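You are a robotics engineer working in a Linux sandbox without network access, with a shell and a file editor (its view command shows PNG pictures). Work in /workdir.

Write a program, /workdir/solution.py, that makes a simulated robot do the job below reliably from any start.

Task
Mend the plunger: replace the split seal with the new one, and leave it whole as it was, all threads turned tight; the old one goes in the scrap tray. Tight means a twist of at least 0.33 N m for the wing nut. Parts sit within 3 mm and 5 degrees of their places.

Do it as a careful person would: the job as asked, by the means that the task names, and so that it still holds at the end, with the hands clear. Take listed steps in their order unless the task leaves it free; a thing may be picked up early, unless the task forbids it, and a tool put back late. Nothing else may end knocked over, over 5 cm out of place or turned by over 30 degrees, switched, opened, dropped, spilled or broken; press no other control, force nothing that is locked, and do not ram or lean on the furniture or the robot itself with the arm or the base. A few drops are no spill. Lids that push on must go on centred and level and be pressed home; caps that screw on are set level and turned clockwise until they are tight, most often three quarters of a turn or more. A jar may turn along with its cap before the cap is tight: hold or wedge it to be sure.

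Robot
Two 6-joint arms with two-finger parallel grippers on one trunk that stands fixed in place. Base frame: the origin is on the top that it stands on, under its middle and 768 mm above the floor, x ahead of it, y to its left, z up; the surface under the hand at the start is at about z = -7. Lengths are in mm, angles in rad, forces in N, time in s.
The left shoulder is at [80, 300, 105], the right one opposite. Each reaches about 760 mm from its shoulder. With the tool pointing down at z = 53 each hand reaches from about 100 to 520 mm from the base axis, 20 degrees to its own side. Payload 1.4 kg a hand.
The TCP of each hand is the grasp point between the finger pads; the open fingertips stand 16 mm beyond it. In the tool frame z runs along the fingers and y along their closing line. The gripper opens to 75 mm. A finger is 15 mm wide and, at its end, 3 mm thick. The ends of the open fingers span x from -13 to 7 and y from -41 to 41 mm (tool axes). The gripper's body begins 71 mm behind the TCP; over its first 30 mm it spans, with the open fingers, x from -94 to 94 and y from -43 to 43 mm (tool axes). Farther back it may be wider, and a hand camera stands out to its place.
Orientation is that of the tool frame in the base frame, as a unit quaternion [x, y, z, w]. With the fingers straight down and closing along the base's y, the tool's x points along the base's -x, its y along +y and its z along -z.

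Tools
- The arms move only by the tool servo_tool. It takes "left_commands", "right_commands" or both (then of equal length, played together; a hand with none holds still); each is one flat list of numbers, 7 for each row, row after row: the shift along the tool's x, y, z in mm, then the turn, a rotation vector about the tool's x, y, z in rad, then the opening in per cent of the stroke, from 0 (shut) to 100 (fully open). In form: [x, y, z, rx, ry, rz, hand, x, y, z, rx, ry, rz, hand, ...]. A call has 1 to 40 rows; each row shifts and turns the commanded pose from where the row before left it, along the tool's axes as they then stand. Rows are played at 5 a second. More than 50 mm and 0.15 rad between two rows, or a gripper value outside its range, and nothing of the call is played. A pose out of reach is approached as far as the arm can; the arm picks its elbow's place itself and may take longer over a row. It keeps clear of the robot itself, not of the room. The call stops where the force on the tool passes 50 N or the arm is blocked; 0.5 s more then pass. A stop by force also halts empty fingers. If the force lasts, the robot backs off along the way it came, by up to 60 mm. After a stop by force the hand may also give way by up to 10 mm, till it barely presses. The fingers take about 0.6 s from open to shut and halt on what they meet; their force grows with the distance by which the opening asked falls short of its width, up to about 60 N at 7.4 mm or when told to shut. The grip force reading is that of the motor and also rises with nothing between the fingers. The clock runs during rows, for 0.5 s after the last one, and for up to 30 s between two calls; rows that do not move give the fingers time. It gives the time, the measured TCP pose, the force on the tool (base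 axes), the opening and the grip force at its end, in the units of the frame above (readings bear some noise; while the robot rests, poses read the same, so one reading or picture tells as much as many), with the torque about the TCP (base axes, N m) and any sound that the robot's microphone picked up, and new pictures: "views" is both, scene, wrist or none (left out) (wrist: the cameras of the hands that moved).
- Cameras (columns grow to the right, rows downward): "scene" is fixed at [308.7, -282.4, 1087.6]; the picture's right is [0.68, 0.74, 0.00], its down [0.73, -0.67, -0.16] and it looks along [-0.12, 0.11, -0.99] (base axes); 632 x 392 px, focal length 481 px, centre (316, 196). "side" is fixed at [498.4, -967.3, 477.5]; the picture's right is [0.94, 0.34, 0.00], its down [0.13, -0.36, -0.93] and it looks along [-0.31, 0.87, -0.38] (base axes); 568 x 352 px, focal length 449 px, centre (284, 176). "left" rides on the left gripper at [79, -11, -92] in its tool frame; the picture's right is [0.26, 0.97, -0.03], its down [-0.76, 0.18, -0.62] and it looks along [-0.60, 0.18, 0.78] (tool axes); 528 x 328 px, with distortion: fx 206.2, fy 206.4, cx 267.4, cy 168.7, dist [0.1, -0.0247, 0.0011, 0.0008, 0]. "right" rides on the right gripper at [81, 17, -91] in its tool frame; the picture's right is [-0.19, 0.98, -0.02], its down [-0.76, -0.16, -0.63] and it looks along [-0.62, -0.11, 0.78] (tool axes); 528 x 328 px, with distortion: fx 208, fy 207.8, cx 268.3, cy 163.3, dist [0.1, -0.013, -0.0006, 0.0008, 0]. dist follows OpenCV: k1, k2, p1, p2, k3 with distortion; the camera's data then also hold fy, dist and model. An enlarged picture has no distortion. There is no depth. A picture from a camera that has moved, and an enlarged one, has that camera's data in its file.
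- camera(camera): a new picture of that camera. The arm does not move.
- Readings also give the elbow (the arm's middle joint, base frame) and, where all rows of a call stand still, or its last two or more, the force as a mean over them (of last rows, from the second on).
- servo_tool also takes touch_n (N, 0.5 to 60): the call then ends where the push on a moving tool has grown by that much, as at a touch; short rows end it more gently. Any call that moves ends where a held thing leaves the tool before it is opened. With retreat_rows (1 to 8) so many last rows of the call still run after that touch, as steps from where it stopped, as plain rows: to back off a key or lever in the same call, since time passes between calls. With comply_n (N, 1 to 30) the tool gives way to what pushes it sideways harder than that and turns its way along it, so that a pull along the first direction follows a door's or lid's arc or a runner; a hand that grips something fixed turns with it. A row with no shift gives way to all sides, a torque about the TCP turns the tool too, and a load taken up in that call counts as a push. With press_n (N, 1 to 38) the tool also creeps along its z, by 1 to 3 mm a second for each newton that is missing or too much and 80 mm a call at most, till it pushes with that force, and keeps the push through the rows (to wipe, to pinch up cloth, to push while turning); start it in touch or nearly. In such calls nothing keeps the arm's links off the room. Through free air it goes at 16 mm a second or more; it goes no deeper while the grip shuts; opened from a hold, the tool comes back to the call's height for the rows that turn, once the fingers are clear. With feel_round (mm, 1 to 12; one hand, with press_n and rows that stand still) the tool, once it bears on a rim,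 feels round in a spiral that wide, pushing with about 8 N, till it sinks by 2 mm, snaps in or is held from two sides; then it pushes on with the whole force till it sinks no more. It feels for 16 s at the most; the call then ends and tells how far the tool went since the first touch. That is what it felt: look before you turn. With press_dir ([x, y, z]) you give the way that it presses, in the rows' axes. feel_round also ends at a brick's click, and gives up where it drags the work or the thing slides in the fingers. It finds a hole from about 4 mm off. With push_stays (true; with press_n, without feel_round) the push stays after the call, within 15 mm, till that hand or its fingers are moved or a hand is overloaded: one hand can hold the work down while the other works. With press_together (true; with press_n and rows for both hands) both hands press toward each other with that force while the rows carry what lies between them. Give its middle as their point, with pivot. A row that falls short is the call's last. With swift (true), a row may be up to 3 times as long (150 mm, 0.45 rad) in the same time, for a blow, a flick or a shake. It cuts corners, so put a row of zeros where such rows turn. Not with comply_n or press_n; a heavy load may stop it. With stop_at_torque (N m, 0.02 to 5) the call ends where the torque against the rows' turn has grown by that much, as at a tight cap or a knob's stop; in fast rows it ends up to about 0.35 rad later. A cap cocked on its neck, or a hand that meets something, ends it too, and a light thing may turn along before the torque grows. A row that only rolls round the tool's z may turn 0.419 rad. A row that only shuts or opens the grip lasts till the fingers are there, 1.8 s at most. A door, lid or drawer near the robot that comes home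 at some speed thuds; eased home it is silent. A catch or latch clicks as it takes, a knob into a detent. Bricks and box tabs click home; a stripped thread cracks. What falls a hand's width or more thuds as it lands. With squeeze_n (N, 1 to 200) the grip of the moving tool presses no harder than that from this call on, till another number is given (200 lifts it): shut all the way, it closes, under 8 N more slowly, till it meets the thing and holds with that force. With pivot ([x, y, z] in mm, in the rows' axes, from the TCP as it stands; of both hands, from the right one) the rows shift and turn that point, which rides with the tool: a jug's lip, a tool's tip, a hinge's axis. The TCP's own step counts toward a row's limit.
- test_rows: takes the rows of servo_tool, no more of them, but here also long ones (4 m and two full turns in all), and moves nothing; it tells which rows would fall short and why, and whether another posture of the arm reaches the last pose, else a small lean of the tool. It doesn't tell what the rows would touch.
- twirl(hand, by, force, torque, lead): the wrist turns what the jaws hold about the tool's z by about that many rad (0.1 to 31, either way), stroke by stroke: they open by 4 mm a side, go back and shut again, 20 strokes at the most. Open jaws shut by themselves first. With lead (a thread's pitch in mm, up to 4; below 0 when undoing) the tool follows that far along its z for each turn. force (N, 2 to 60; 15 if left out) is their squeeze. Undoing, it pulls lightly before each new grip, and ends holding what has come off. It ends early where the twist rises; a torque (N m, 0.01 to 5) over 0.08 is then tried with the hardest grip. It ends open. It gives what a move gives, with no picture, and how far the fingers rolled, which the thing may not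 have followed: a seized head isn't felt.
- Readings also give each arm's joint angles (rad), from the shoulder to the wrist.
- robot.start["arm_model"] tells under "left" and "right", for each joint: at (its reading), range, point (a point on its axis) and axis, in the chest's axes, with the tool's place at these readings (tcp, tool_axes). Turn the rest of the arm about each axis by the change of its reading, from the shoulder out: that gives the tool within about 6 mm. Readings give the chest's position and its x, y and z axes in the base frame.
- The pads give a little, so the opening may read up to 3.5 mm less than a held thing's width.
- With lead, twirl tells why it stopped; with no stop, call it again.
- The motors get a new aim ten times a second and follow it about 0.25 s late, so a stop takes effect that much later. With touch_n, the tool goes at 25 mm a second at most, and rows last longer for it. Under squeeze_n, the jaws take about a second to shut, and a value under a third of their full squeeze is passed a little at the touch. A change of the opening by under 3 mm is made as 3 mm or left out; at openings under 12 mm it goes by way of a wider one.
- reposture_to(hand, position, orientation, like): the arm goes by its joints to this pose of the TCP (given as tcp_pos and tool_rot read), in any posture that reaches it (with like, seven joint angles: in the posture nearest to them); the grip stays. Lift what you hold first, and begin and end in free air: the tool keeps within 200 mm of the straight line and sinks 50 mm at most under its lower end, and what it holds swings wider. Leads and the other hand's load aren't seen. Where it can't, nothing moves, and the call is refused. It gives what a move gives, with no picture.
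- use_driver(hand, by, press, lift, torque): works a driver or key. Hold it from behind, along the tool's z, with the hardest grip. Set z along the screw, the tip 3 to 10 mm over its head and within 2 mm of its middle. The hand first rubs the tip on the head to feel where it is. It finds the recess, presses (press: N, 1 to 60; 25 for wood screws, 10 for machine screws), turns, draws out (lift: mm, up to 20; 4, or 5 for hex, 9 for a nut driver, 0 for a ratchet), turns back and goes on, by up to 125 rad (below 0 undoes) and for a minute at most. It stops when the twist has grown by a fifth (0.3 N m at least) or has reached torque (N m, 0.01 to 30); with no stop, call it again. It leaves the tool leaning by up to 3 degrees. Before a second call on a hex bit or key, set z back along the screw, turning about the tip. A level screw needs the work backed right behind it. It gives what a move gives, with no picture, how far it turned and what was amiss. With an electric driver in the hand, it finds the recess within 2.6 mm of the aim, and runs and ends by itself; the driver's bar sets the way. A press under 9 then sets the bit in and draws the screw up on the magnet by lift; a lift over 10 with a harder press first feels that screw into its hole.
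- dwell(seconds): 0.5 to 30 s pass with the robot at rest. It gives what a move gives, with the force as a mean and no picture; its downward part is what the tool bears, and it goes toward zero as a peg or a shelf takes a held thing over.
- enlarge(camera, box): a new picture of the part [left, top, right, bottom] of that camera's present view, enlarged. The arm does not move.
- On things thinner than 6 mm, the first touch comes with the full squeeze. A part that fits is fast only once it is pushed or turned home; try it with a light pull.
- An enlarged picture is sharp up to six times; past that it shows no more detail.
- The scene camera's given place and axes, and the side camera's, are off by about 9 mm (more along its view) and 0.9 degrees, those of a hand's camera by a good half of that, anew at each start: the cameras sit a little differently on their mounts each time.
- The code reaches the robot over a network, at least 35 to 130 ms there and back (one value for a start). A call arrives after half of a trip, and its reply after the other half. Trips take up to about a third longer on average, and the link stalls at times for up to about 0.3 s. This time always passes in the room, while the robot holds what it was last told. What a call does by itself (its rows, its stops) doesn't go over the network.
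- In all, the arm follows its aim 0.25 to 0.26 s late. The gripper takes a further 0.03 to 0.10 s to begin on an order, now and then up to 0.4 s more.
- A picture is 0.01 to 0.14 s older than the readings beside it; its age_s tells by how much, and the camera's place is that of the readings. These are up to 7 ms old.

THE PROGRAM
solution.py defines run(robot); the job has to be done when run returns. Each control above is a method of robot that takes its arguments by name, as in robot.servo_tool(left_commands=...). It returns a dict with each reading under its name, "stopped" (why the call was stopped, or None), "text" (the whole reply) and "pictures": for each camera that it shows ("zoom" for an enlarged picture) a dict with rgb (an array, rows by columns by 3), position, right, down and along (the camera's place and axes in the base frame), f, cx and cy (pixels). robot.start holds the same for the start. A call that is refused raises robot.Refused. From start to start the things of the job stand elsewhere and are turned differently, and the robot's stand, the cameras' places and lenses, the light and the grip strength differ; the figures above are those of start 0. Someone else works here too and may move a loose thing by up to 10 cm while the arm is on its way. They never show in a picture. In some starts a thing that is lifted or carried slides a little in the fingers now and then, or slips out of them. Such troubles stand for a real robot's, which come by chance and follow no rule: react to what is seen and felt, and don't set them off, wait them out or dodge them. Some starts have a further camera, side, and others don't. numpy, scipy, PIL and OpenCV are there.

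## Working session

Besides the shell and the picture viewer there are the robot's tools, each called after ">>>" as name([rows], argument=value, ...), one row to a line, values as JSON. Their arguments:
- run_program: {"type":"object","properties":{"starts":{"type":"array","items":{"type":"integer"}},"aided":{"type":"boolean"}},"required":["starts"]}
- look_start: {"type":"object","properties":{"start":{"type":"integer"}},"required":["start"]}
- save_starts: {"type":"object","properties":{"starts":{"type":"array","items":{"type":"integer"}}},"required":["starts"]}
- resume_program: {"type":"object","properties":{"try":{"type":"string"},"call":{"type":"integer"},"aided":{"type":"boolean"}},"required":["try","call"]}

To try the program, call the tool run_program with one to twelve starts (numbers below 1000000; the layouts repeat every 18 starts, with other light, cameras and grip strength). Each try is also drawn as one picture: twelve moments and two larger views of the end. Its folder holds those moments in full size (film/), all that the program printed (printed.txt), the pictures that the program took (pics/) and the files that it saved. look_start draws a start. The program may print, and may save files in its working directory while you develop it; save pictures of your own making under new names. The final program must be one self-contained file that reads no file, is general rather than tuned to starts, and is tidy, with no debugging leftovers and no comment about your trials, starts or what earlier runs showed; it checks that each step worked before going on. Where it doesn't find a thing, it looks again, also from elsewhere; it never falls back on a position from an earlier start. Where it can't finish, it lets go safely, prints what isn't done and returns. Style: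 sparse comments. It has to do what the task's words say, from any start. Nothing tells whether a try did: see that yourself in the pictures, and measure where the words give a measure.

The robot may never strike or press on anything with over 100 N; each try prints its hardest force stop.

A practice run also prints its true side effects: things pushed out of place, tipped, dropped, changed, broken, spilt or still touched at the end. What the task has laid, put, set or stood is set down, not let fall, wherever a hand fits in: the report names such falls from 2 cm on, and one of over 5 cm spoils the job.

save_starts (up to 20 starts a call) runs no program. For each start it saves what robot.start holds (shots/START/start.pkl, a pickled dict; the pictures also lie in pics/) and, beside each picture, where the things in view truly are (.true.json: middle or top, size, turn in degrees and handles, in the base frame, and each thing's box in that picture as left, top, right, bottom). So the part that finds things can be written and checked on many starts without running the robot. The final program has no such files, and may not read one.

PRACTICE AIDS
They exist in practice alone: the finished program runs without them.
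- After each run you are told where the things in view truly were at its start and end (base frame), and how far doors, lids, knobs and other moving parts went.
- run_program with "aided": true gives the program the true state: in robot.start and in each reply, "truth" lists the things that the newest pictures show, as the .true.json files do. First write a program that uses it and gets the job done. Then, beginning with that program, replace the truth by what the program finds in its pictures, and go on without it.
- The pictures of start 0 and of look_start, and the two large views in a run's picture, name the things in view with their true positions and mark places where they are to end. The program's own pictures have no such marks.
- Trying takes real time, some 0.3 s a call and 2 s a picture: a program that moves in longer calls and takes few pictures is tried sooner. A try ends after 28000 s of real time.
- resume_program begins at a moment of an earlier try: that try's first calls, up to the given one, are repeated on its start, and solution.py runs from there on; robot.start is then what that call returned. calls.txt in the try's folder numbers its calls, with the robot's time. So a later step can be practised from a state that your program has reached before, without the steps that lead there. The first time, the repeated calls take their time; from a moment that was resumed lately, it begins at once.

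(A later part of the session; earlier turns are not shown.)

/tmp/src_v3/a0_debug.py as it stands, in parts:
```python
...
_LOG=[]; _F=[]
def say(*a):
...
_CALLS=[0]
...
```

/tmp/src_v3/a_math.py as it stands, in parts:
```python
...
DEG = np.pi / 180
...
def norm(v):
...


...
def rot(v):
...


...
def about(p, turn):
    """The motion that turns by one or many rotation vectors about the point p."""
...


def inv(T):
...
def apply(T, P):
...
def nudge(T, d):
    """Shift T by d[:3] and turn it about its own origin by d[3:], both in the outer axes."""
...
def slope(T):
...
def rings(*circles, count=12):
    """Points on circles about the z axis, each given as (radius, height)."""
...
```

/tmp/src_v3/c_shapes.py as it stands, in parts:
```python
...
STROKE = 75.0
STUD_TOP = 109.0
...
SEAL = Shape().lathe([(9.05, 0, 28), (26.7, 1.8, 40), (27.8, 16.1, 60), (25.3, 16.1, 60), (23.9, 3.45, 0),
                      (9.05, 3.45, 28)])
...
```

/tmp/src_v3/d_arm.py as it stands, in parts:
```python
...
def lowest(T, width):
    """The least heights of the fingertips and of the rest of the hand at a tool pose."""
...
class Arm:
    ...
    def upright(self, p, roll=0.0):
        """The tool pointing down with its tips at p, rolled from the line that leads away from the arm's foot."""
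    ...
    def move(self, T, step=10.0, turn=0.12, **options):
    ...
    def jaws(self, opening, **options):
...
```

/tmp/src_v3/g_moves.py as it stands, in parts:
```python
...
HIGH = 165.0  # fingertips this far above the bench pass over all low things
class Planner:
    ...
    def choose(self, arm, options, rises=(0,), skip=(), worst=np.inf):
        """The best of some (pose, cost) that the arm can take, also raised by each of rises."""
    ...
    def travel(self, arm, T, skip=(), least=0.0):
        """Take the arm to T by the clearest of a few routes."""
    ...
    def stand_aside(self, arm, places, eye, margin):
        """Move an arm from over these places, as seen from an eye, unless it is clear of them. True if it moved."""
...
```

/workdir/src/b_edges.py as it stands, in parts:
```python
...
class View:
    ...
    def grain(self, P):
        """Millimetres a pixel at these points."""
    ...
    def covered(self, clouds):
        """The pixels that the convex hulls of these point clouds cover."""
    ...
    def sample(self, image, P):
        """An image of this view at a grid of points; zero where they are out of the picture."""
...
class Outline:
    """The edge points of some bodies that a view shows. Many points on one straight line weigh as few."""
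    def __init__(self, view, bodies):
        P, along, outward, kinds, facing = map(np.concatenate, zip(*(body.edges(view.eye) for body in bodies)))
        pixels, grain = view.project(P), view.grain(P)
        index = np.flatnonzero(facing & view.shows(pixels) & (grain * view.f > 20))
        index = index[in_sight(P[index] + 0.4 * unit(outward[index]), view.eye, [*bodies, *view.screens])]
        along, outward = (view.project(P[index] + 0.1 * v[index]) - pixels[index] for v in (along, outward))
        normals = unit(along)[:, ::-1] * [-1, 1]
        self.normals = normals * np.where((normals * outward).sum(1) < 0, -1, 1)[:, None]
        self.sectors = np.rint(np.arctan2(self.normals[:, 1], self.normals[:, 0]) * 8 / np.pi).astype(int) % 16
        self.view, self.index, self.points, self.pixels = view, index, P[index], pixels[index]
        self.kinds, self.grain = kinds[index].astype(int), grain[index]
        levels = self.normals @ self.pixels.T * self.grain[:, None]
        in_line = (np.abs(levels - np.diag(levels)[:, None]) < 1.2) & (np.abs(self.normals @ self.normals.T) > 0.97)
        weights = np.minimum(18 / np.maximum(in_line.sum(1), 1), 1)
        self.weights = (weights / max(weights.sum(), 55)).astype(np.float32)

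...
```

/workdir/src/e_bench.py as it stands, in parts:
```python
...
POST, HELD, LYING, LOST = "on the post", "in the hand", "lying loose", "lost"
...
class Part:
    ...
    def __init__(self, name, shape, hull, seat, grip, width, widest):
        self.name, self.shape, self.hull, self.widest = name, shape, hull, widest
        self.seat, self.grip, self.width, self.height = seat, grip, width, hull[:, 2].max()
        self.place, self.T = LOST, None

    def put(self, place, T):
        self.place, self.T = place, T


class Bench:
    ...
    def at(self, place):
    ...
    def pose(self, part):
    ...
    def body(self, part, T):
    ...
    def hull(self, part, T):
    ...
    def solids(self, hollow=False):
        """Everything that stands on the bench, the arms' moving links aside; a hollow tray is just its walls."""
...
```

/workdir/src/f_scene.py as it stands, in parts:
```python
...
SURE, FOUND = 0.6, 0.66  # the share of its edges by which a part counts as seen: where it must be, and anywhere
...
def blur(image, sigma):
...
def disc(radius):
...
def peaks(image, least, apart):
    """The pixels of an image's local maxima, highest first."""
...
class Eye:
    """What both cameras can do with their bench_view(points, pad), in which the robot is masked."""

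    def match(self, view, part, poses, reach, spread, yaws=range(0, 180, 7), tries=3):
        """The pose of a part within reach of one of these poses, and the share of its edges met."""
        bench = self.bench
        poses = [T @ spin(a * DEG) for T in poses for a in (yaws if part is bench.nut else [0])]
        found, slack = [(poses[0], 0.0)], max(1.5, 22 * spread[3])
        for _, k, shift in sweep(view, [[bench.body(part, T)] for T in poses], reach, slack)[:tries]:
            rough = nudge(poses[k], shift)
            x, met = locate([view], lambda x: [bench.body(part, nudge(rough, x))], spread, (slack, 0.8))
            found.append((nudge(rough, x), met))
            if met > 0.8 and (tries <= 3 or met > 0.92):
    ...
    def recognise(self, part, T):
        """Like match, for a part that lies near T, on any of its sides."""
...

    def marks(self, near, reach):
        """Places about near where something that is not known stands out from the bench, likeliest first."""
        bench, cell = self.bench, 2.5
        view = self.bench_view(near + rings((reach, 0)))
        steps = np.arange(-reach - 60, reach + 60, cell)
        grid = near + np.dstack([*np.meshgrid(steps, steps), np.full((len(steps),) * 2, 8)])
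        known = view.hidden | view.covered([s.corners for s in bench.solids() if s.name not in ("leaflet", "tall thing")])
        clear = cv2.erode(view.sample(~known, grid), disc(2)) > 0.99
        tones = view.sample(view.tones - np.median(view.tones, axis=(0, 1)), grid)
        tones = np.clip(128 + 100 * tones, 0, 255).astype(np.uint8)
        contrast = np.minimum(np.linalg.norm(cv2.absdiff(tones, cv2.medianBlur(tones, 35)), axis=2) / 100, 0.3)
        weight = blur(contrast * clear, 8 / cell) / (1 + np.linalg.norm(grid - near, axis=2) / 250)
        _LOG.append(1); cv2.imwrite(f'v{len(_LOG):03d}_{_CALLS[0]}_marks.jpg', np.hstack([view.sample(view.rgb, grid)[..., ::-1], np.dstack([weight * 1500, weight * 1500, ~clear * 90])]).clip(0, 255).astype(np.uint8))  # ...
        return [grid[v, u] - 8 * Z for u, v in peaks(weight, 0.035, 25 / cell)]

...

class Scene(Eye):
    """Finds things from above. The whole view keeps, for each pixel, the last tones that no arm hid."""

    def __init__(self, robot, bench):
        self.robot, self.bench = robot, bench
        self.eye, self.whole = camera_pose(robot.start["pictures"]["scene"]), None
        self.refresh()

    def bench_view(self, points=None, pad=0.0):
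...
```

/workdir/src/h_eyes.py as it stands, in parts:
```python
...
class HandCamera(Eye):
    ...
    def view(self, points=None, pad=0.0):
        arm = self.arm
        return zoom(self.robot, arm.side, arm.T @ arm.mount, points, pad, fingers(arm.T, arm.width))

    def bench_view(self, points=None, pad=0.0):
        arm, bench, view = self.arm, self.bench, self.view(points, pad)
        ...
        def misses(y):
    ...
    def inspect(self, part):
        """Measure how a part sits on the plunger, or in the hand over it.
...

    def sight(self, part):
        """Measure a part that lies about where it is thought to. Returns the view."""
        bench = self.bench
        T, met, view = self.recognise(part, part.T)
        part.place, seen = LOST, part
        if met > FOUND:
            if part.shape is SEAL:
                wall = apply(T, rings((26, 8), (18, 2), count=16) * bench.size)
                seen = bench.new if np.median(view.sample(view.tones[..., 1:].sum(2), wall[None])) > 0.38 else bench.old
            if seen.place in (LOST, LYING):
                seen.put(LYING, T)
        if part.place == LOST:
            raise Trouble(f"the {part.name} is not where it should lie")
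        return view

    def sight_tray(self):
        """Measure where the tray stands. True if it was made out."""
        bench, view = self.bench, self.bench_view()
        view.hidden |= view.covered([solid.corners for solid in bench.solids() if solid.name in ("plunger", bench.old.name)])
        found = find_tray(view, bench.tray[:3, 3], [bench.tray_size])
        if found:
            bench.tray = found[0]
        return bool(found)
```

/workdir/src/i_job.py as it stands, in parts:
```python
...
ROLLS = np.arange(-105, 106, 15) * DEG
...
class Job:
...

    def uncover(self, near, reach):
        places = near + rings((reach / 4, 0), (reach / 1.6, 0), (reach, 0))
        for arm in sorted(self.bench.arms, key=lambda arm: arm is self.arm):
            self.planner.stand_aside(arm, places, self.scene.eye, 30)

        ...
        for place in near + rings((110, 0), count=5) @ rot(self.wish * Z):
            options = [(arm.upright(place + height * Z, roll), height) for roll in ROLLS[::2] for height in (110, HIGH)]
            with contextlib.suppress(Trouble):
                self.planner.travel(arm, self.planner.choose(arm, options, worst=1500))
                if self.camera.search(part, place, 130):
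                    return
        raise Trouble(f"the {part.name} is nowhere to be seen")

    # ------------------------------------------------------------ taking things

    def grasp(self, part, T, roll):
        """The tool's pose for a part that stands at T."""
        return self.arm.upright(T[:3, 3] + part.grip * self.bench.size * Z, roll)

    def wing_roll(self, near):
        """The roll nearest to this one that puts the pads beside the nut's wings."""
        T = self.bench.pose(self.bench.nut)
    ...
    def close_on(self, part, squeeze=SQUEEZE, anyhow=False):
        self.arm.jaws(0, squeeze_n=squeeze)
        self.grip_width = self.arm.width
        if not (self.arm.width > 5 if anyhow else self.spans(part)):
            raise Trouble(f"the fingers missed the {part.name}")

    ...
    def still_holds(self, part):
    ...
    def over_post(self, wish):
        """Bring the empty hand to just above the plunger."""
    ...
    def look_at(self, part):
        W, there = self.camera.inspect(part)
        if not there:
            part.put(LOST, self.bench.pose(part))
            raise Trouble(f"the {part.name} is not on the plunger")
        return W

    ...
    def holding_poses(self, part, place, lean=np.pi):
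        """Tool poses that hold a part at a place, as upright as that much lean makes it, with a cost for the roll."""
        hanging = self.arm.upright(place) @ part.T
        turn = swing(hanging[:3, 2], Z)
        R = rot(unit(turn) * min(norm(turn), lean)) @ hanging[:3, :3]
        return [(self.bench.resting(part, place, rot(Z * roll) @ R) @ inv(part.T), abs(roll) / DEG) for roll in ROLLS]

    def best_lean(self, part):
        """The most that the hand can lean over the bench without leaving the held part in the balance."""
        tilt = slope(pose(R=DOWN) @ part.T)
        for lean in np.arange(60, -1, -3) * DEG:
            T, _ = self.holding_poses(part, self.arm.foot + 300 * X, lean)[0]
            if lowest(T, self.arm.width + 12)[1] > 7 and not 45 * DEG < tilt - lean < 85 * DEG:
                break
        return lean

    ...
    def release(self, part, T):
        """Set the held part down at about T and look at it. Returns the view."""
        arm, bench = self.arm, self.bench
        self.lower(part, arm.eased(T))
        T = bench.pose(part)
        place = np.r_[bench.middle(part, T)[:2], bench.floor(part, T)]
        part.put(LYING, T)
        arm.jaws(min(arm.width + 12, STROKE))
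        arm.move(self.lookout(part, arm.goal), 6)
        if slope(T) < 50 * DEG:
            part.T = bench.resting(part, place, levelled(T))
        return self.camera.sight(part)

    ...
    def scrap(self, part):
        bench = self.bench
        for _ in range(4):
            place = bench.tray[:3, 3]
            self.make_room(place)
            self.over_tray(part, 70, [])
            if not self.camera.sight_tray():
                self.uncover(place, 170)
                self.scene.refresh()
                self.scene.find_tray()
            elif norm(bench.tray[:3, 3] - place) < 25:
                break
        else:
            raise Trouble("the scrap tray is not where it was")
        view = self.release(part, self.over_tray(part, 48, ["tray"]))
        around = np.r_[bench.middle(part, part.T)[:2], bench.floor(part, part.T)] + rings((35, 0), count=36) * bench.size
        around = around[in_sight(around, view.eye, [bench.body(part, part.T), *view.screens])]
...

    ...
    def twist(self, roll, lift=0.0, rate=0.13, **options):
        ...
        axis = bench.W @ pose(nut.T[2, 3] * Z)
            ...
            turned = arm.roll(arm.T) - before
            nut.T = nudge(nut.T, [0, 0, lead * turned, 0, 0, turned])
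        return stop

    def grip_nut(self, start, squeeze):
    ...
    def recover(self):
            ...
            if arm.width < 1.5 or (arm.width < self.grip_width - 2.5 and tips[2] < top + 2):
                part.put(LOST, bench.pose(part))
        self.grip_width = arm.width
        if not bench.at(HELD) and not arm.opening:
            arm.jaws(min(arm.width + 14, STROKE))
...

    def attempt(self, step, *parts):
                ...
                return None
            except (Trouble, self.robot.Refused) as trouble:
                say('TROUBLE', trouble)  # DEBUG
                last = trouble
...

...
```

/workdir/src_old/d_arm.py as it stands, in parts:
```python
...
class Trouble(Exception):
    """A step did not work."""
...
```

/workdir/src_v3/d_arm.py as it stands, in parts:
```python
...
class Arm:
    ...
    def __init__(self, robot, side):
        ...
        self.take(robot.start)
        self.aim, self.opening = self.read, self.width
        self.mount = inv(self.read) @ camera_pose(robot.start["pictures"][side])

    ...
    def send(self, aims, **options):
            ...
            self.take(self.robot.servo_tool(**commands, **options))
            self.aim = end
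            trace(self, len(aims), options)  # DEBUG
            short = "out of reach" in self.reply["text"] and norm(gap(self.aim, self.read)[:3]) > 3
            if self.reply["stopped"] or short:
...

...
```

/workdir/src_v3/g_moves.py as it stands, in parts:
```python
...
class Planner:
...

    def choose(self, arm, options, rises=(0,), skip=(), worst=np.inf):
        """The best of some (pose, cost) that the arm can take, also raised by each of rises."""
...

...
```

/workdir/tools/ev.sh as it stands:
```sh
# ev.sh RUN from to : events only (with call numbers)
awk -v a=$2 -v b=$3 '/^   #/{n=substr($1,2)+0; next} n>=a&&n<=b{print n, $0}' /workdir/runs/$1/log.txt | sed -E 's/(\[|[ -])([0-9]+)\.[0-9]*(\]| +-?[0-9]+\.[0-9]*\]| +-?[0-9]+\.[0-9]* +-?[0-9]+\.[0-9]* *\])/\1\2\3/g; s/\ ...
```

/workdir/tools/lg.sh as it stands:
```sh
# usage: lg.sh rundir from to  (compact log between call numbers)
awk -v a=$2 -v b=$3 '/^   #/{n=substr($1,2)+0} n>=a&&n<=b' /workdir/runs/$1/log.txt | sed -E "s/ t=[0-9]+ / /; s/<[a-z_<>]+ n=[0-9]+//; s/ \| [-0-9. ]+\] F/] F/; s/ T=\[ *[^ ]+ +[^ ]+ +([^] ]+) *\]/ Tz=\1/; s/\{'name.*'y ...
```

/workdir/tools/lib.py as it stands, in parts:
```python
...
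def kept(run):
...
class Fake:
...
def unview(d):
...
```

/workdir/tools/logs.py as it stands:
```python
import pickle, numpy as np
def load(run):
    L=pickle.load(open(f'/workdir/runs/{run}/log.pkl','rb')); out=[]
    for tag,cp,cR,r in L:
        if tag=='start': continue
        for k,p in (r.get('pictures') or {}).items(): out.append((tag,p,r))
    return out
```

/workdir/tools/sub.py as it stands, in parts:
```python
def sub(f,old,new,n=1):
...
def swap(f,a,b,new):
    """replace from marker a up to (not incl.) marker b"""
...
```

View /workdir/view/m.png

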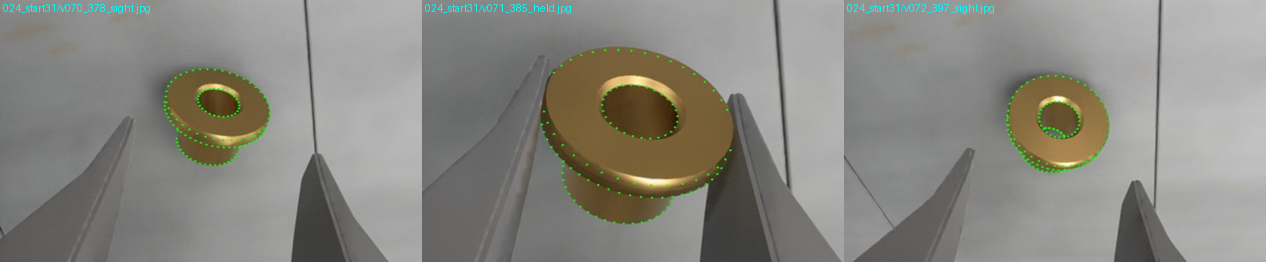

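```bash
cd /workdir && sh tools/ev.sh 024_start18 200 330 125 | grep -vE "travel|park lean" | sed -n '/DROP split/,/held split/p' | head -34; echo; sh tools/ev.sh 024_start35 250 420 135 | grep -vE "travel|park lean" | grep -A14 "DROP"
```

```text
230 DROP split seal [-182 61.12 171.68]
232 tray [ 131 -120.31 -3.76] 78.0 (144, 111) 0.6439423322059352
232 choose [ 130 -120.39 17.98] -60 292 15
239 TROUBLE the split seal has slipped
243 choose [ 233 -200. 177.24] 0 267 38
246 rec Scene split seal [327 -26.36 21.31] tilt 97 0.16 0.49 TRUE [226, -198, 166] t3
246 rec Scene split seal [34 1.59 25.03] tilt 67 0.21 0.46 TRUE [226, -198, 166] t3
246 rec Scene split seal [ 168 -128.95 26.96] tilt 72 0.10 0.53 TRUE [226, -198, 166] t3
246 rec Scene split seal [ 114 -178.91 28.19] tilt 103 0.13 0.58 TRUE [226, -198, 166] t3
246 rec Scene split seal [118 -37.17 28.99] tilt 96 0.19 0.49 TRUE [226, -198, 166] t3
246 rec Scene split seal [ 76 -67.78 23.44] tilt 83 0.28 0.51 TRUE [226, -198, 166] t3
246 choose [ 60 -590. 177.24] 0 1224 38
256 rec Scene split seal [326 -20.32 21.4 ] tilt 98 0.16 0.45 TRUE [52, -593, 164] t3
256 rec Scene split seal [359 -49.14 27.42] tilt 107 0.26 0.50 TRUE [52, -593, 164] t3
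256 rec Scene split seal [ 189 -122.33 32.44] tilt 81 0.09 0.61 TRUE [52, -593, 164] t3
256 rec Scene split seal [ 295 -182.65 32.37] tilt 88 0.18 0.56 TRUE [52, -593, 164] t3
256 rec Scene split seal [ 300 -219.85 24.67] tilt 88 0.15 0.49 TRUE [52, -593, 164] t3
256 rec Scene split seal [ 350 -171.43 26.08] tilt 86 0.24 0.35 TRUE [52, -593, 164] t3
256 rec Scene split seal [ 321 -188.97 24.11] tilt 22 0.30 0.42 TRUE [52, -593, 164] t3
256 rec Scene split seal [ 483 -135.32 25.89] tilt 68 0.34 0.56 TRUE [52, -593, 164] t3
256 rec Scene split seal [22 19.3 24.72] tilt 64 0.22 0.53 TRUE [52, -593, 164] t3
256 rec Scene split seal [466 0.62 18.45] tilt 108 0.35 0.60 TRUE [52, -593, 164] t3
256 choose [ 242 -119.71 122.24] -45 110 16
270 rec hand split seal [353 -74.35 25.25] tilt 122 0.06 0.52 TRUE [235, -124, 110] t1
270 rec hand split seal [316 -25.14 24.21] tilt 130 0.21 0.51 TRUE [235, -124, 110] t1
270 rec hand split seal [ 257 -173.25 37.3 ] tilt 100 0.16 0.63 TRUE [235, -124, 110] t1
270 rec hand split seal [ 289 -210.26 24.93] tilt 94 0.24 0.66 TRUE [235, -124, 109] t1
270 rec hand split seal [ 409 -120.15 19.2 ] tilt 156 0.06 0.27 TRUE [235, -124, 109] t1
270 rec hand split seal [160 -94.67 17.61] tilt 24 0.21 0.29 TRUE [235, -124, 109] t1
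270 rec hand split seal [325 -38.11 26.69] tilt 129 0.26 0.65 TRUE [235, -124, 109] t1
270 rec hand split seal [417 -18.31 22.81] tilt 94 0.21 0.60 TRUE [235, -124, 109] t1
270 rec hand split seal [ 258 -159.15 25.3 ] tilt 81 0.25 0.40 TRUE [235, -124, 109] t1
270 choose [166 -15.09 122.24] -105 110 16
283 rec hand split seal [222 -28.49 25.81] tilt 82 0.06 0.32 TRUE [160, -18, 110] t1
```

```bash
cd /workdir && sh tools/lg.sh 024_start18 222 244 150; sh tools/ev.sh 024_start18 283 420 125 | grep -vE "travel|park lean" | grep -E "TROUBLE|DROP|held|0\.[789]. TRUE" ; sh tools/ev.sh 024_start35 100 160 135 | grep -vE "travel|park lean" | grep -A12 "DROP"; python3 tools/montage.py view/m.png 3 0.8 $(ls runs/024_start18/v*_22[0-9]_*.jpg runs/024_start18/v*_23[0-9]_*.jpg 2>/dev/null| tail -3)
```

```text
 #222 settle p=[ 312.3 -181.6 88.2] roll=-0 err=[-0.1 0.2 -0.1] F=[1.4 1.5 0.3] Tz=0.02 w=74.6 g=0.0 
 #223 jaws p=[ 311.9 -181.8 87.7] roll=0 err=[-0.5 0.0 -0.6] F=[ 0.9 -0.8 0.9] Tz=-0.01 w=57.2 g=35.1 {'squeeze_n': 40.0} 
 #224 rise p=[ 311.8 -182.9 131. ] roll=0 err=[-0.7 -1.1 -1.7] F=[ 0. -0.3 -0.4] Tz=0.02 w=57.2 g=35.1 
held split seal [0.4 0.2 0.3 | -0.1 -0.5 0.0] tilt 1 0.81 TRUE [306.0, -184.0, 118.0] t0
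 #226 rise p=[ 312.3 -182.3 144.7] roll=0 err=[-0.1 -0.4 -0.4] F=[-2.1 -1.4 -2.4] Tz=-0.08 w=57.2 g=35.1 
held split seal [-0.0 0.0 0.1 | 0.0 -0.0 0.0] tilt 1 0.82 TRUE [307.0, -183.0, 131.0] t0
choose [ 129.56 -121.27 17.98] -60 296 15
travel [ 129.56 -121.27 87.98] 134 16
 #230 travel p=[ 130. -120.9 167.9] roll=-60 err=[0.6 1.0 0.7] F=[1.9 1.1 0.3] Tz=0.03 w=57.2 g=34.9 
DROP split seal [-182.31 61.12 171.68]
 #231 travel p=[ 128.8 -121. 168.2] roll=-60 err=[-0.6 0.9 0.9] F=[0.8 0.2 0.3] Tz=0.03 w=67.1 g=0.0 heard: thud
 #232 travel p=[ 127.2 -121.3 88.9] roll=-61 err=[-2.3 0.0 0.9] F=[ 0.9 -0.1 0.1] Tz=0.01 w=0.0 g=8.8 
tray [ 131.01 -120.31 -3.76] 78.0 (144, 111) 0.64
choose [ 130.26 -120.39 17.98] -60 292 15
travel [ 130.26 -120.39 65.98] 42 3
 #236 travel p=[ 131.2 -120.7 66. ] roll=-60 err=[0.9 -0.2 0.1] F=[-0.4 0.2 0.9] Tz=-0.01 w=0.0 g=9.2 
 #237 lower p=[ 130.6 -119.8 26.2] roll=-60 err=[0.4 0.7 1.2] F=[-0.2 0.4 0.9] Tz=0.01 w=0.0 g=9.2 
 #238 settle p=[ 130.6 -119.8 26.2] roll=-60 err=[0.4 0.7 1.2] F=[ 0.2 -0.2 -0.4] Tz=0.01 w=0.0 g=8.6 
 #239 lower p=[ 130.9 -119.7 16.5] roll=-60 err=[0.7 0.8 1.5] F=[-0.2 0.7 0.9] Tz=0.04 w=0.0 g=8.9 
TROUBLE the split seal has slipped
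 #240 recover p=[ 131.4 -119.8 16.5] roll=-60 err=[0.4 -0.1 -0.0] F=[-0.2 0.5 -0.1] Tz=0. w=0.0 g=9.0 
 #241 jaws p=[ 131.4 -119.8 16.5] roll=-60 err=[0.4 -0.1 -0.0] F=[-0.2 0.8 0.7] Tz=-0.04 w=0.0 g=9.1 
 #242 jaws p=[ 130.9 -119.2 17. ] roll=-60 err=[-0.0 0.5 0.5] F=[-0.2 0.8 3.3] Tz=0. w=8.8 g=0.1 
 #243 rise p=[ 130.4 -119.8 72.5] roll=-60 err=[-0.6 -0.0 -1.7] F=[ 0.6 0.2 -0.6] Tz=-0.01 w=8.6 g=0.0 
choose [ 233.21 -200. 177.24] 0 267 38
travel [ 232.24 -200.56 177.2 ] 90 15
293 rec hand split seal [ 182 -127.83 30.97] tilt 42 0.11 0.70 TRUE [37, -57, 110] t1
303 TROUBLE the split seal is not where it should lie
335 rec hand split seal [ 181 -100.67 25.61] tilt 90 0.27 0.73 TRUE [248, -206, 110] t1
348 TROUBLE the split seal is not where it should lie
366 rec Scene split seal [ 256 -278.19 17.64] tilt 54 0.33 0.81 TRUE [248, -279, 20] t55
380 rec hand split seal [ 254 -276.26 20.59] tilt 55 0.90 0.90 TRUE [248, -279, 20] t55
390 held split seal [0.4 -1.0 0.4 | -0 0.1 0.1] tilt 64 0.94 TRUE [246, -280, 44] t56
394 DROP split seal [-138 -23.83 122.29]
401 TROUBLE the split seal has slipped
408 rec Scene split seal [ 207 -182.55 0.17] tilt 1 0.98 0.98 TRUE [200, -183, 2] t0
415 rec hand split seal [ 208 -181.45 3.29] tilt 0 0.87 0.87 TRUE [200, -183, 2] t0
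112 DROP wing nut [ -1 0.78 135.03]
114 TROUBLE the wing nut has slipped
119 choose [ 404 -258.77 154.4 ] 0 58 15
122 inspect wing nut on the post [-0.0 -1.4 -0.3 | -0 -0.1 -0.1] 0.86 0.92 off seat [-0.0 0.0 6.8 | -0 0.1 136.3] tilt 0 TRUE [407, -25
124 choose [ 404 -258.77 149.01] 0 42 15
127 inspect wing nut on the post [-0.4 -1.5 0.1 | -0 -0.1 -0.2] 0.90 0.90 off seat [-0.0 0.0 6.9 | -0 0.4 136.4] tilt 0 TRUE [407, -257
129 inspect wing nut on the post [-0.5 0.6 -0.2 | -0 0.1 -0] 0.88 0.89 off seat [0.0 0.1 7.4 | 0 1.1 136.5] tilt 0 TRUE [407, -257, 116
135 pull 8 9.047316667358814
135 TROUBLE the wing nut has slipped
139 choose [ 404 -258.77 154.4 ] 45 42 15
142 inspect wing nut on the post [0.3 -1.4 0.1 | 0 -0.1 0] 0.87 0.98 off seat [-0.0 -0.0 6.9 | -0 -0.3 109] tilt 0 TRUE [407, -257, 116
144 choose [ 404 -258.77 149.06] 45 25 15
147 inspect wing nut on the post [0.1 -0.1 -0.1 | 0 -0.2 0.1] 0.91 0.97 off seat [-0.0 -0.0 6.9 | -0 -0.3 108.8] tilt 0 TRUE [407, -257
```

View /workdir/view/m.png

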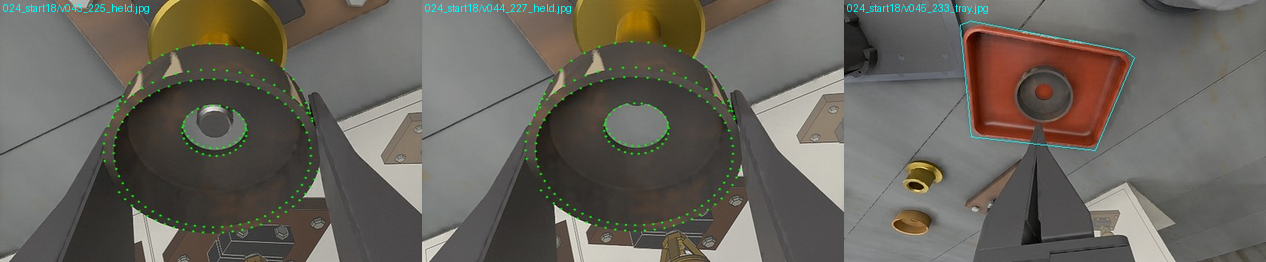

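```bash
cd /workdir && sh tools/lg.sh 024_start35 129 139 170; python3 - <<'EOF'
import re,glob
# width change between close_on and later calls while shut
for f in sorted(glob.glob('/workdir/runs/02[34]_*/log.txt')):
    w0=None; out=[]
    for l in open(f):
        if l.startswith('DROP'): w0=None
        m=re.match(r'   #(\d+) t=\d+ (\S+) .* w=([\d.]+) g=([\d.]+)',l)
        if not m: continue
        w,g=float(m[3]),float(m[4])
        if 'close_on' in m[2]: w0=w
        elif w0 and w>w0+4: w0=None
        elif w0 and w<w0-1.2: out.append(f'#{m[1]} {m[2].split("<")[0]} {w0}->{w} g{g:.0f}'); w0=None
    print(f[14:-8],out[:6],len(out))
EOF
```

```text
 #129 twist p=[ 404.1 -258.4 118.4] roll=-89 err=[-0.2 0.3 -2.6] F=[ 4.6 -0.7 1.1] Tz=0.06 w=75.0 g=0.1 
inspect wing nut on the post [-0.5 0.6 -0.2 | -0.4 0.1 -0.0] 0.88 0.89 off seat [0.0 0.1 7.4 | 0.1 1.1 136.5] tilt 0 TRUE [407.0, -257.0, 116.0] t0
 #131 settle p=[ 404.2 -258.6 118.9] roll=-89 err=[0.4 -0.5 -2.4] F=[ 2.5 -0.9 0.1] Tz=0.01 w=75.0 g=0.1 
 #132 settle p=[ 403.6 -258.5 120.2] roll=-90 err=[-0.2 -0.5 -1.2] F=[-0.9 -0.4 -0.9] Tz=-0.01 w=75.0 g=0.1 
 #133 jaws p=[ 403.4 -258.1 120.3] roll=-90 err=[-0.4 -0.1 -1.1] F=[0. 0.3 0.3] Tz=0.01 w=16.8 g=51.0 {'squeeze_n': 60} 
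 #134 twist p=[ 420.9 -253. 121.3] roll=23 err=[16.8 6.3 -2.9] F=[-0.6 0.7 0.3] Tz=0.02 w=0.0 g=35.9 stopped in row 16 (right hand): the held thing left the tool; the com
 #135 comes_off p=[ 418.5 -253.5 130.3] roll=23 err=[-2.3 -0.6 1.0] F=[-1.8 -0.3 -0.5] Tz=0. w=0.0 g=36.1 
pull 8 9.04
TROUBLE the wing nut has slipped
 #136 recover p=[ 418.4 -253.3 130.4] roll=23 err=[-0.1 0.1 0.1] F=[ 0.4 0.2 -0.1] Tz=0.02 w=0.0 g=35.9 
 #137 jaws p=[ 418.5 -253.3 130.4] roll=23 err=[0.0 0.1 0.1] F=[ 0. 0.1 -0.6] Tz=0.01 w=0.0 g=36.0 
 #138 jaws p=[ 419.4 -256.4 131.1] roll=23 err=[0.9 -3.0 0.8] F=[-0.3 0.1 -0.5] Tz=0.05 w=14.0 g=0.2 
 #139 rise p=[ 416.3 -255.8 156.8] roll=23 err=[-2.3 -2.5 0.8] F=[-5.5 -0.8 -3.3] Tz=0.06 w=14.0 g=0.1 
choose [ 404.35 -258.77 154.4 ] 45 42 15
travel [ 404.07 -258.8 154.39] 193 9
023_start1 [] 0
023_start13 [] 0
023_start14 [] 0
023_start16 [] 0
023_start17 [] 0
023_start2 [] 0
023_start4 [] 0
023_start47 [] 0
023_start6 [] 0
023_start7 [] 0
023_start8 [] 0
023_start9 ['#147 rise 23.5->8.1 g34'] 1
024_start18 [] 0
024_start19 [] 0
024_start20 ['#182 travel 29.3->0.0 g26'] 1
024_start21 [] 0
024_start23 [] 0
024_start25 [] 0
024_start26 [] 0
024_start28 [] 0
024_start30 [] 0
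024_start31 ['#241 travel 40.8->20.4 g0', '#835 travel 40.8->3.6 g0', '#1300 travel 40.6->0.0 g0'] 3
024_start33 [] 0
024_start35 ['#134 twist 16.8->0.0 g36'] 1
```

```bash
cd /workdir && cat > /tmp/t.py <<'EOF'
exec(open('/workdir/tools/lib.py').read())
import collections; R=collections.defaultdict(list)
def tot(v,B):
    e=Outline(v,B); levels = e.normals @ e.pixels.T * e.grain[:, None]
    il=(np.abs(levels - np.diag(levels)[:, None]) < 1.2) & (np.abs(e.normals @ e.normals.T) > 0.97)
    return np.minimum(18/np.maximum(il.sum(1),1),1).sum()
b=Bench(Fake(0))
for run in sorted(glob.glob('runs/023_*'))[:8]:
    for tag,call,d in kept(run[5:]):
        if tag=='recognise': continue
        b.size=d['size']; part=b.parts[d['part']]
        if tag=='inspect' and part is b.nut and d['parts'][3][0]==POST and call%3: continue
        v=unview(d['view'])
        if tag=='held': T=d['T']@d['inhand']; pl=HELD
        else: pl,T=d['parts'][d['part']]; T=(d['T'] if pl==HELD else d['W'])@T
        R[part.name,pl].append(tot(v,[b.body(part,T)]))
for k,v in R.items(): print(k,len(v),np.percentile(v,[0,10,50]).round())
EOF
python3 /tmp/t.py; grep -h "^fingers" runs/02[34]_*/log.txt | awk '{printf "%.2f ",$NF}'; echo; grep -h "^study" runs/023_*/log.txt | awk '{printf "%.2f ",$NF}'; echo;  grep -h "^study" runs/024_*/log.txt | awk '{printf "%.2f ",$NF}'; echo; grep -h "^plunger" runs/02[34]_*/log.txt | awk '{printf "%.2f ",$NF}'; echo; grep -h "^clings" runs/02[34]_*/log.txt | awk '{printf "%.2f ",$2}'
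```

```text
('wing nut', 'on the post') 86 [108. 126. 134.]
('wing nut', 'in the hand') 26 [111. 112. 115.]
('follower', 'on the post') 16 [107. 108. 112.]
('follower', 'in the hand') 26 [120. 122. 125.]
('split seal', 'on the post') 8 [157. 158. 160.]
('split seal', 'in the hand') 13 [173. 175. 179.]
('new seal', 'in the hand') 33 [133. 174. 179.]
('new seal', 'on the post') 24 [157. 158. 160.]
0.92 0.90 0.86 0.91 0.92 0.92 0.81 0.82 0.88 0.87 0.87 0.95 0.84 0.80 0.86 0.81 0.84 0.86 0.93 0.96 0.86 0.93 0.96 0.95 0.85 0.94 0.94 0.81 0.95 0.96 0.91 
0.80 0.82 0.82 0.79 0.88 0.86 0.82 0.85 0.89 0.84 0.86 0.86 0.88 0.79 0.79 0.85 0.82 0.88 0.80 0.80 0.86 0.81 0.84 0.81 0.90 0.86 0.81 0.85 0.79 0.78 0.84 0.80 0.78 0.79 0.81 0.80 0.91 0.84 0.84 0.85 0.89 0.87 0.84 0.83 0.80 0.79 0.76 0.83 
0.86 0.84 0.82 0.82 0.84 0.81 0.79 0.81 0.84 0.79 0.83 0.83 0.80 0.79 0.76 0.77 0.87 0.83 0.72 0.87 0.88 0.79 0.82 0.82 0.89 0.83 0.82 0.81 0.84 0.82 0.80 0.80 0.83 0.82 0.81 0.82 0.83 0.79 0.75 0.81 0.70 0.73 0.72 0.72 0.82 0.89 0.85 0.81 
0.89 0.90 0.86 0.88 0.71 0.80 0.87 0.87 0.93 0.82 0.86 0.86 0.82 0.88 0.88 0.16 0.23 0.80 0.90 0.82 0.90 0.87 0.87 0.90 0.85 0.56 0.14 0.17 0.05 0.17 0.91 
0.25 0.34 0.35 0.21 0.29 0.25 0.29 0.29 0.22 0.30 0.27 0.28 0.28 0.14 0.35 0.29 0.15 0.23 0.30 0.38 0.36 0.28 0.29 0.25 0.21 0.41 0.52 0.97 0.32 0.27 
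```

```bash
cd /workdir
cat > /tmp/e.py <<'EOF'
exec(open('/workdir/tools/sub.py').read())
J='i_job.py'; F='f_scene.py'; H='h_eyes.py'; B='e_bench.py'; A='d_arm.py'
sub('b_edges.py','max(weights.sum(), 55)','max(weights.sum(), 88)')
swap(F,'    def marks(self','class Scene','''    def marks(self, view, trail, reach):
        """Places within reach of a trail where something new or unknown stands out, likeliest first."""
        bench, cell = self.bench, 2.5
        x, y = np.meshgrid(*(np.arange(along.min() - reach, along.max() + reach, cell) for along in trail.T[:2]))
        grid = np.dstack([x, y, np.full(x.shape, bench.level + 8)])

        def contrast(tones, hidden):
            tones = np.clip(128 + 100 * view.sample(tones - np.median(tones, axis=(0, 1)), grid), 0, 255).astype(np.uint8)
            steps = np.linalg.norm(cv2.absdiff(tones, cv2.medianBlur(tones, 35)), axis=2) / 100
            return np.minimum(steps, 0.3) * (cv2.erode(view.sample(~(view.hidden | hidden), grid), disc(2)) > 0.99)

        weight = contrast(view.tones, view.covered([solid.corners for solid in bench.solids()]))
        if self.whole:
            stack = apply(bench.W, rings((28, 66), (28, 85), (22, 120)) * bench.size)
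            moved = view.covered([stack] + [bench.hull(part, part.T) for part in bench.at(LYING)])
            changed = np.minimum(contrast(view.tones - self.whole.tones, self.whole.hidden), contrast(view.tones, moved))
            weight = 0.4 * weight + changed
        away = np.linalg.norm(grid[:, :, None, :2] - trail[:, :2], axis=3).min(2)
        weight = blur(weight / (1 + away / 250), 8 / cell)
        _LOG.append(1); cv2.imwrite(f'v{len(_LOG):03d}_{_CALLS[0]}_marks.jpg', np.hstack([view.sample(view.rgb, grid)[..., ::-1], np.dstack([weight * 1500, weight * 1500, (weight == 0) * 90])]).clip(0, 255).astype(np.uint8))  # DEBUG
        return [grid[v, u] - 8 * Z for u, v in peaks(weight, 0.025, 25 / cell)]

    def search(self, view, part, reach):
        """Look for a lost part in a view. True if it was found."""
        bench, best = self.bench, FOUND
        for place in self.marks(view, part.trail, reach)[:6]:
            on_plate = (np.abs(apply(inv(bench.W), place) / bench.size) < [69, 42, 20]).all()
            T, met, _ = self.recognise(part, pose(place + on_plate * 10 * Z))
            met -= 0.08 * sum(norm(T[:2, 3] - miss[:2]) < 20 for miss in part.misses)
            if met > best:
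                best = met
                part.put(LYING, T)
            if met > 0.8:
                break
        return part.place == LYING


''')
sub(F,'''    """What both cameras can do with their bench_view(points, pad), in which the robot is masked."""
''','''    """What both cameras can do with their bench_view(points, pad), in which the robot is masked."""

    whole = None  # an earlier whole view to compare with
''')
sub(B,'''        self.place, self.T = LOST, None

    def put(self, place, T):
        self.place, self.T = place, T
''','''        self.place, self.T, self.trail, self.misses = LOST, None, None, []

    def put(self, place, T):
        self.place, self.T = place, T

    def lose(self, *places):
        """Note that it went missing from somewhere along these places."""
        self.place, self.trail = LOST, 25 * np.unique(np.rint(np.multiply(places, [1, 1, 0]) / 25), axis=0)
''')
sub(A,'''        self.aim, self.opening = self.read, self.width
''','''        self.aim, self.opening, self.trail = self.read, self.width, []
''')
sub(A,'''            self.aim = end
''','''            self.aim = end
            self.trail += [aim[:3, 3] for aim in aims[k:k + 40]]
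''')
swap(H,'    def sight(self','    def sight_tray','''    def sight(self, part):
        """Measure a part that lies about where it is thought to. Returns the view."""
        bench = self.bench
        T, met, view = self.recognise(part, part.T)
        seen = part if met > FOUND else None
        if seen and part.shape is SEAL:
            wall = apply(T, rings((26, 8), (18, 2), count=16) * bench.size)
            seen = bench.new if np.median(view.sample(view.tones[..., 1:].sum(2), wall[None])) > 0.38 else bench.old
            say('warmth', part.name, np.median(view.sample(view.tones[..., 1:].sum(2), wall[None])))  # DEBUG
        if seen and seen.place in (LOST, LYING):
            seen.put(LYING, T)
        if seen is not part:
            part.misses.append(part.T[:3, 3])
            part.lose(part.T[:3, 3], *part.trail)
            raise Trouble(f"the {part.name} is not where it should lie")
        part.trail, part.misses = [], []
        return view

''')
sub(B,'LOST, None, None, []','LOST, None, [], []')
swap(J,'    def uncover(self','    # ------------------------------------------------------------ taking','''    def uncover(self, places):
        for arm in sorted(self.bench.arms, key=lambda arm: arm is self.arm):
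            self.planner.stand_aside(arm, places, self.scene.eye, 30)

    def seek(self, part):
        """Look for a lost part on the post, from above, and with the hand's camera from round about."""
        arm, bench = self.arm, self.bench
        if part.place != LOST:
            return
        if not len(part.trail):
            part.lose(*bench.W[:3, 3] + rings((120, 0)))
        trail, arm.opening = part.trail + bench.level * Z, STROKE
        if np.linalg.norm(trail - bench.W[:3, 3], axis=1).min() < 45:
            part.put(POST, pose(STUD_TOP * bench.size * Z))
            self.over_post(self.wish)
            if self.camera.inspect(part)[1]:
                return
            part.place = LOST
        unseen = np.vstack(trail[:, None] + rings((30, 0), (80, 0), (150, 0), (230, 0), count=7))
        for _ in range(3):
            if len(unseen):
                self.uncover(unseen)
                view = self.scene.bench_view()
                if self.scene.search(view, part, 330):
                    return
                unseen = unseen[view.sample(view.hidden, unseen[None])[0] > 0]
        for k, aside in enumerate(rings((90, 0), count=6) @ rot(self.wish * Z)):
            place = trail[k * len(trail) // 6] + aside
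            options = [(arm.upright(place + height * Z, roll), height) for roll in ROLLS[::2] for height in (110, HIGH)]
            with contextlib.suppress(Trouble):
                self.planner.travel(arm, self.planner.choose(arm, options, worst=1500))
                if self.camera.search(self.camera.bench_view(), part, 260):
                    return
        raise Trouble(f"the {part.name} is nowhere to be seen")

''')
sub(J,'self.uncover(place, 170)','self.uncover(place + rings((40, 0), (110, 0), (170, 0)))')
sub(J,'''        self.arm.jaws(0, squeeze_n=squeeze)
''','''        self.arm.trail.clear()
        self.arm.jaws(0, squeeze_n=squeeze)
''')
sub(J,'part.put(LOST, self.bench.pose(part))','part.lose(W[:3, 3])')
sub(J,'part.put(LOST, bench.pose(part))','part.lose(*arm.trail)')
sub(J,'if not bench.at(HELD) and not arm.opening:','if not bench.at(HELD) and not arm.opening and arm.width > 1.5:')
sub('g_moves.py','worst=np.inf','worst=25000')
sub(J,'''        arm = self.arm
        stop = arm.move(nudge(T, 7 * Z), 6)
''','''        arm = self.arm
        self.still_holds(part)
        stop = arm.move(nudge(T, 7 * Z), 6)
''')
sub(J,'''            nut.T = nudge(nut.T, [0, 0, lead * turned, 0, 0, turned])
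''','''            nut.T = nudge(nut.T, [0, 0, lead * turned, 0, 0, turned])
            self.still_holds(nut)
''')
sub(J,'''        for lean in np.arange(60, -1, -3) * DEG:
            T, _ = self.holding_poses(part, self.arm.foot + 300 * X, lean)[0]
            if lowest(T, self.arm.width + 12)[1] > 7 and not 45 * DEG < tilt - lean < 85 * DEG:
''','''        balance = np.arctan2(part.hull[0, 0] * self.bench.size[0], part.height / 2 * self.bench.size[2])
        for lean in np.arange(60, -1, -3) * DEG:
            T, _ = self.holding_poses(part, self.arm.foot + 300 * X, lean)[0]
            if lowest(T, self.arm.width + 12)[1] > 7 and not balance - 3 * DEG < tilt - lean < 85 * DEG:
''')
sub(J,'@ inv(part.T), abs(roll) / DEG) for roll in ROLLS]','@ inv(part.T), abs(roll - self.wish) / DEG)\n                for roll in ROLLS]')
sub(J,'if slope(T) < 50 * DEG:','if slope(T) < 75 * DEG:')
sub(J,'except (Trouble, self.robot.Refused) as trouble:\n','except (Trouble, self.robot.Refused, ValueError, IndexError, cv2.error) as trouble:\n                if not isinstance(trouble, Trouble): import traceback; say("ERROR", traceback.format_exc())  # DEBUG\n')
sub(H,'''camera

class''','''camera

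class''')
EOF
python3 /tmp/e.py && sh tools/mk.sh && grep -n "LOST" src/*.py | cut -c1-140
cat > /tmp/t.py <<'EOF'
exec(open('/workdir/tools/lib.py').read())
d=[d for t,c,d in kept('023_start4') if t=='inspect'][0]; v=unview(d['view']); F=v.screens[:2]; v.screens=[]
e=Outline(v,F); print(len(e.index), e.weights.sum())
EOF
python3 /tmp/t.py
```

```text
src/e_bench.py:5:POST, HELD, LYING, LOST = "on the post", "in the hand", "lying loose", "lost"
src/e_bench.py:28:        self.place, self.T, self.trail, self.misses = LOST, None, [], []
src/e_bench.py:35:        self.place, self.trail = LOST, 25 * np.unique(np.rint(np.multiply(places, [1, 1, 0]) / 25), axis=0)
src/h_eyes.py:187:        if seen and seen.place in (LOST, LYING):
src/i_job.py:29:            if bench.W is not None and bench.new.place == LOST:
src/i_job.py:31:            if attempt and bench.tray is not None and bench.new.place != LOST:
src/i_job.py:72:        if part.place != LOST:
src/i_job.py:82:            part.place = LOST
89 0.88354415
```

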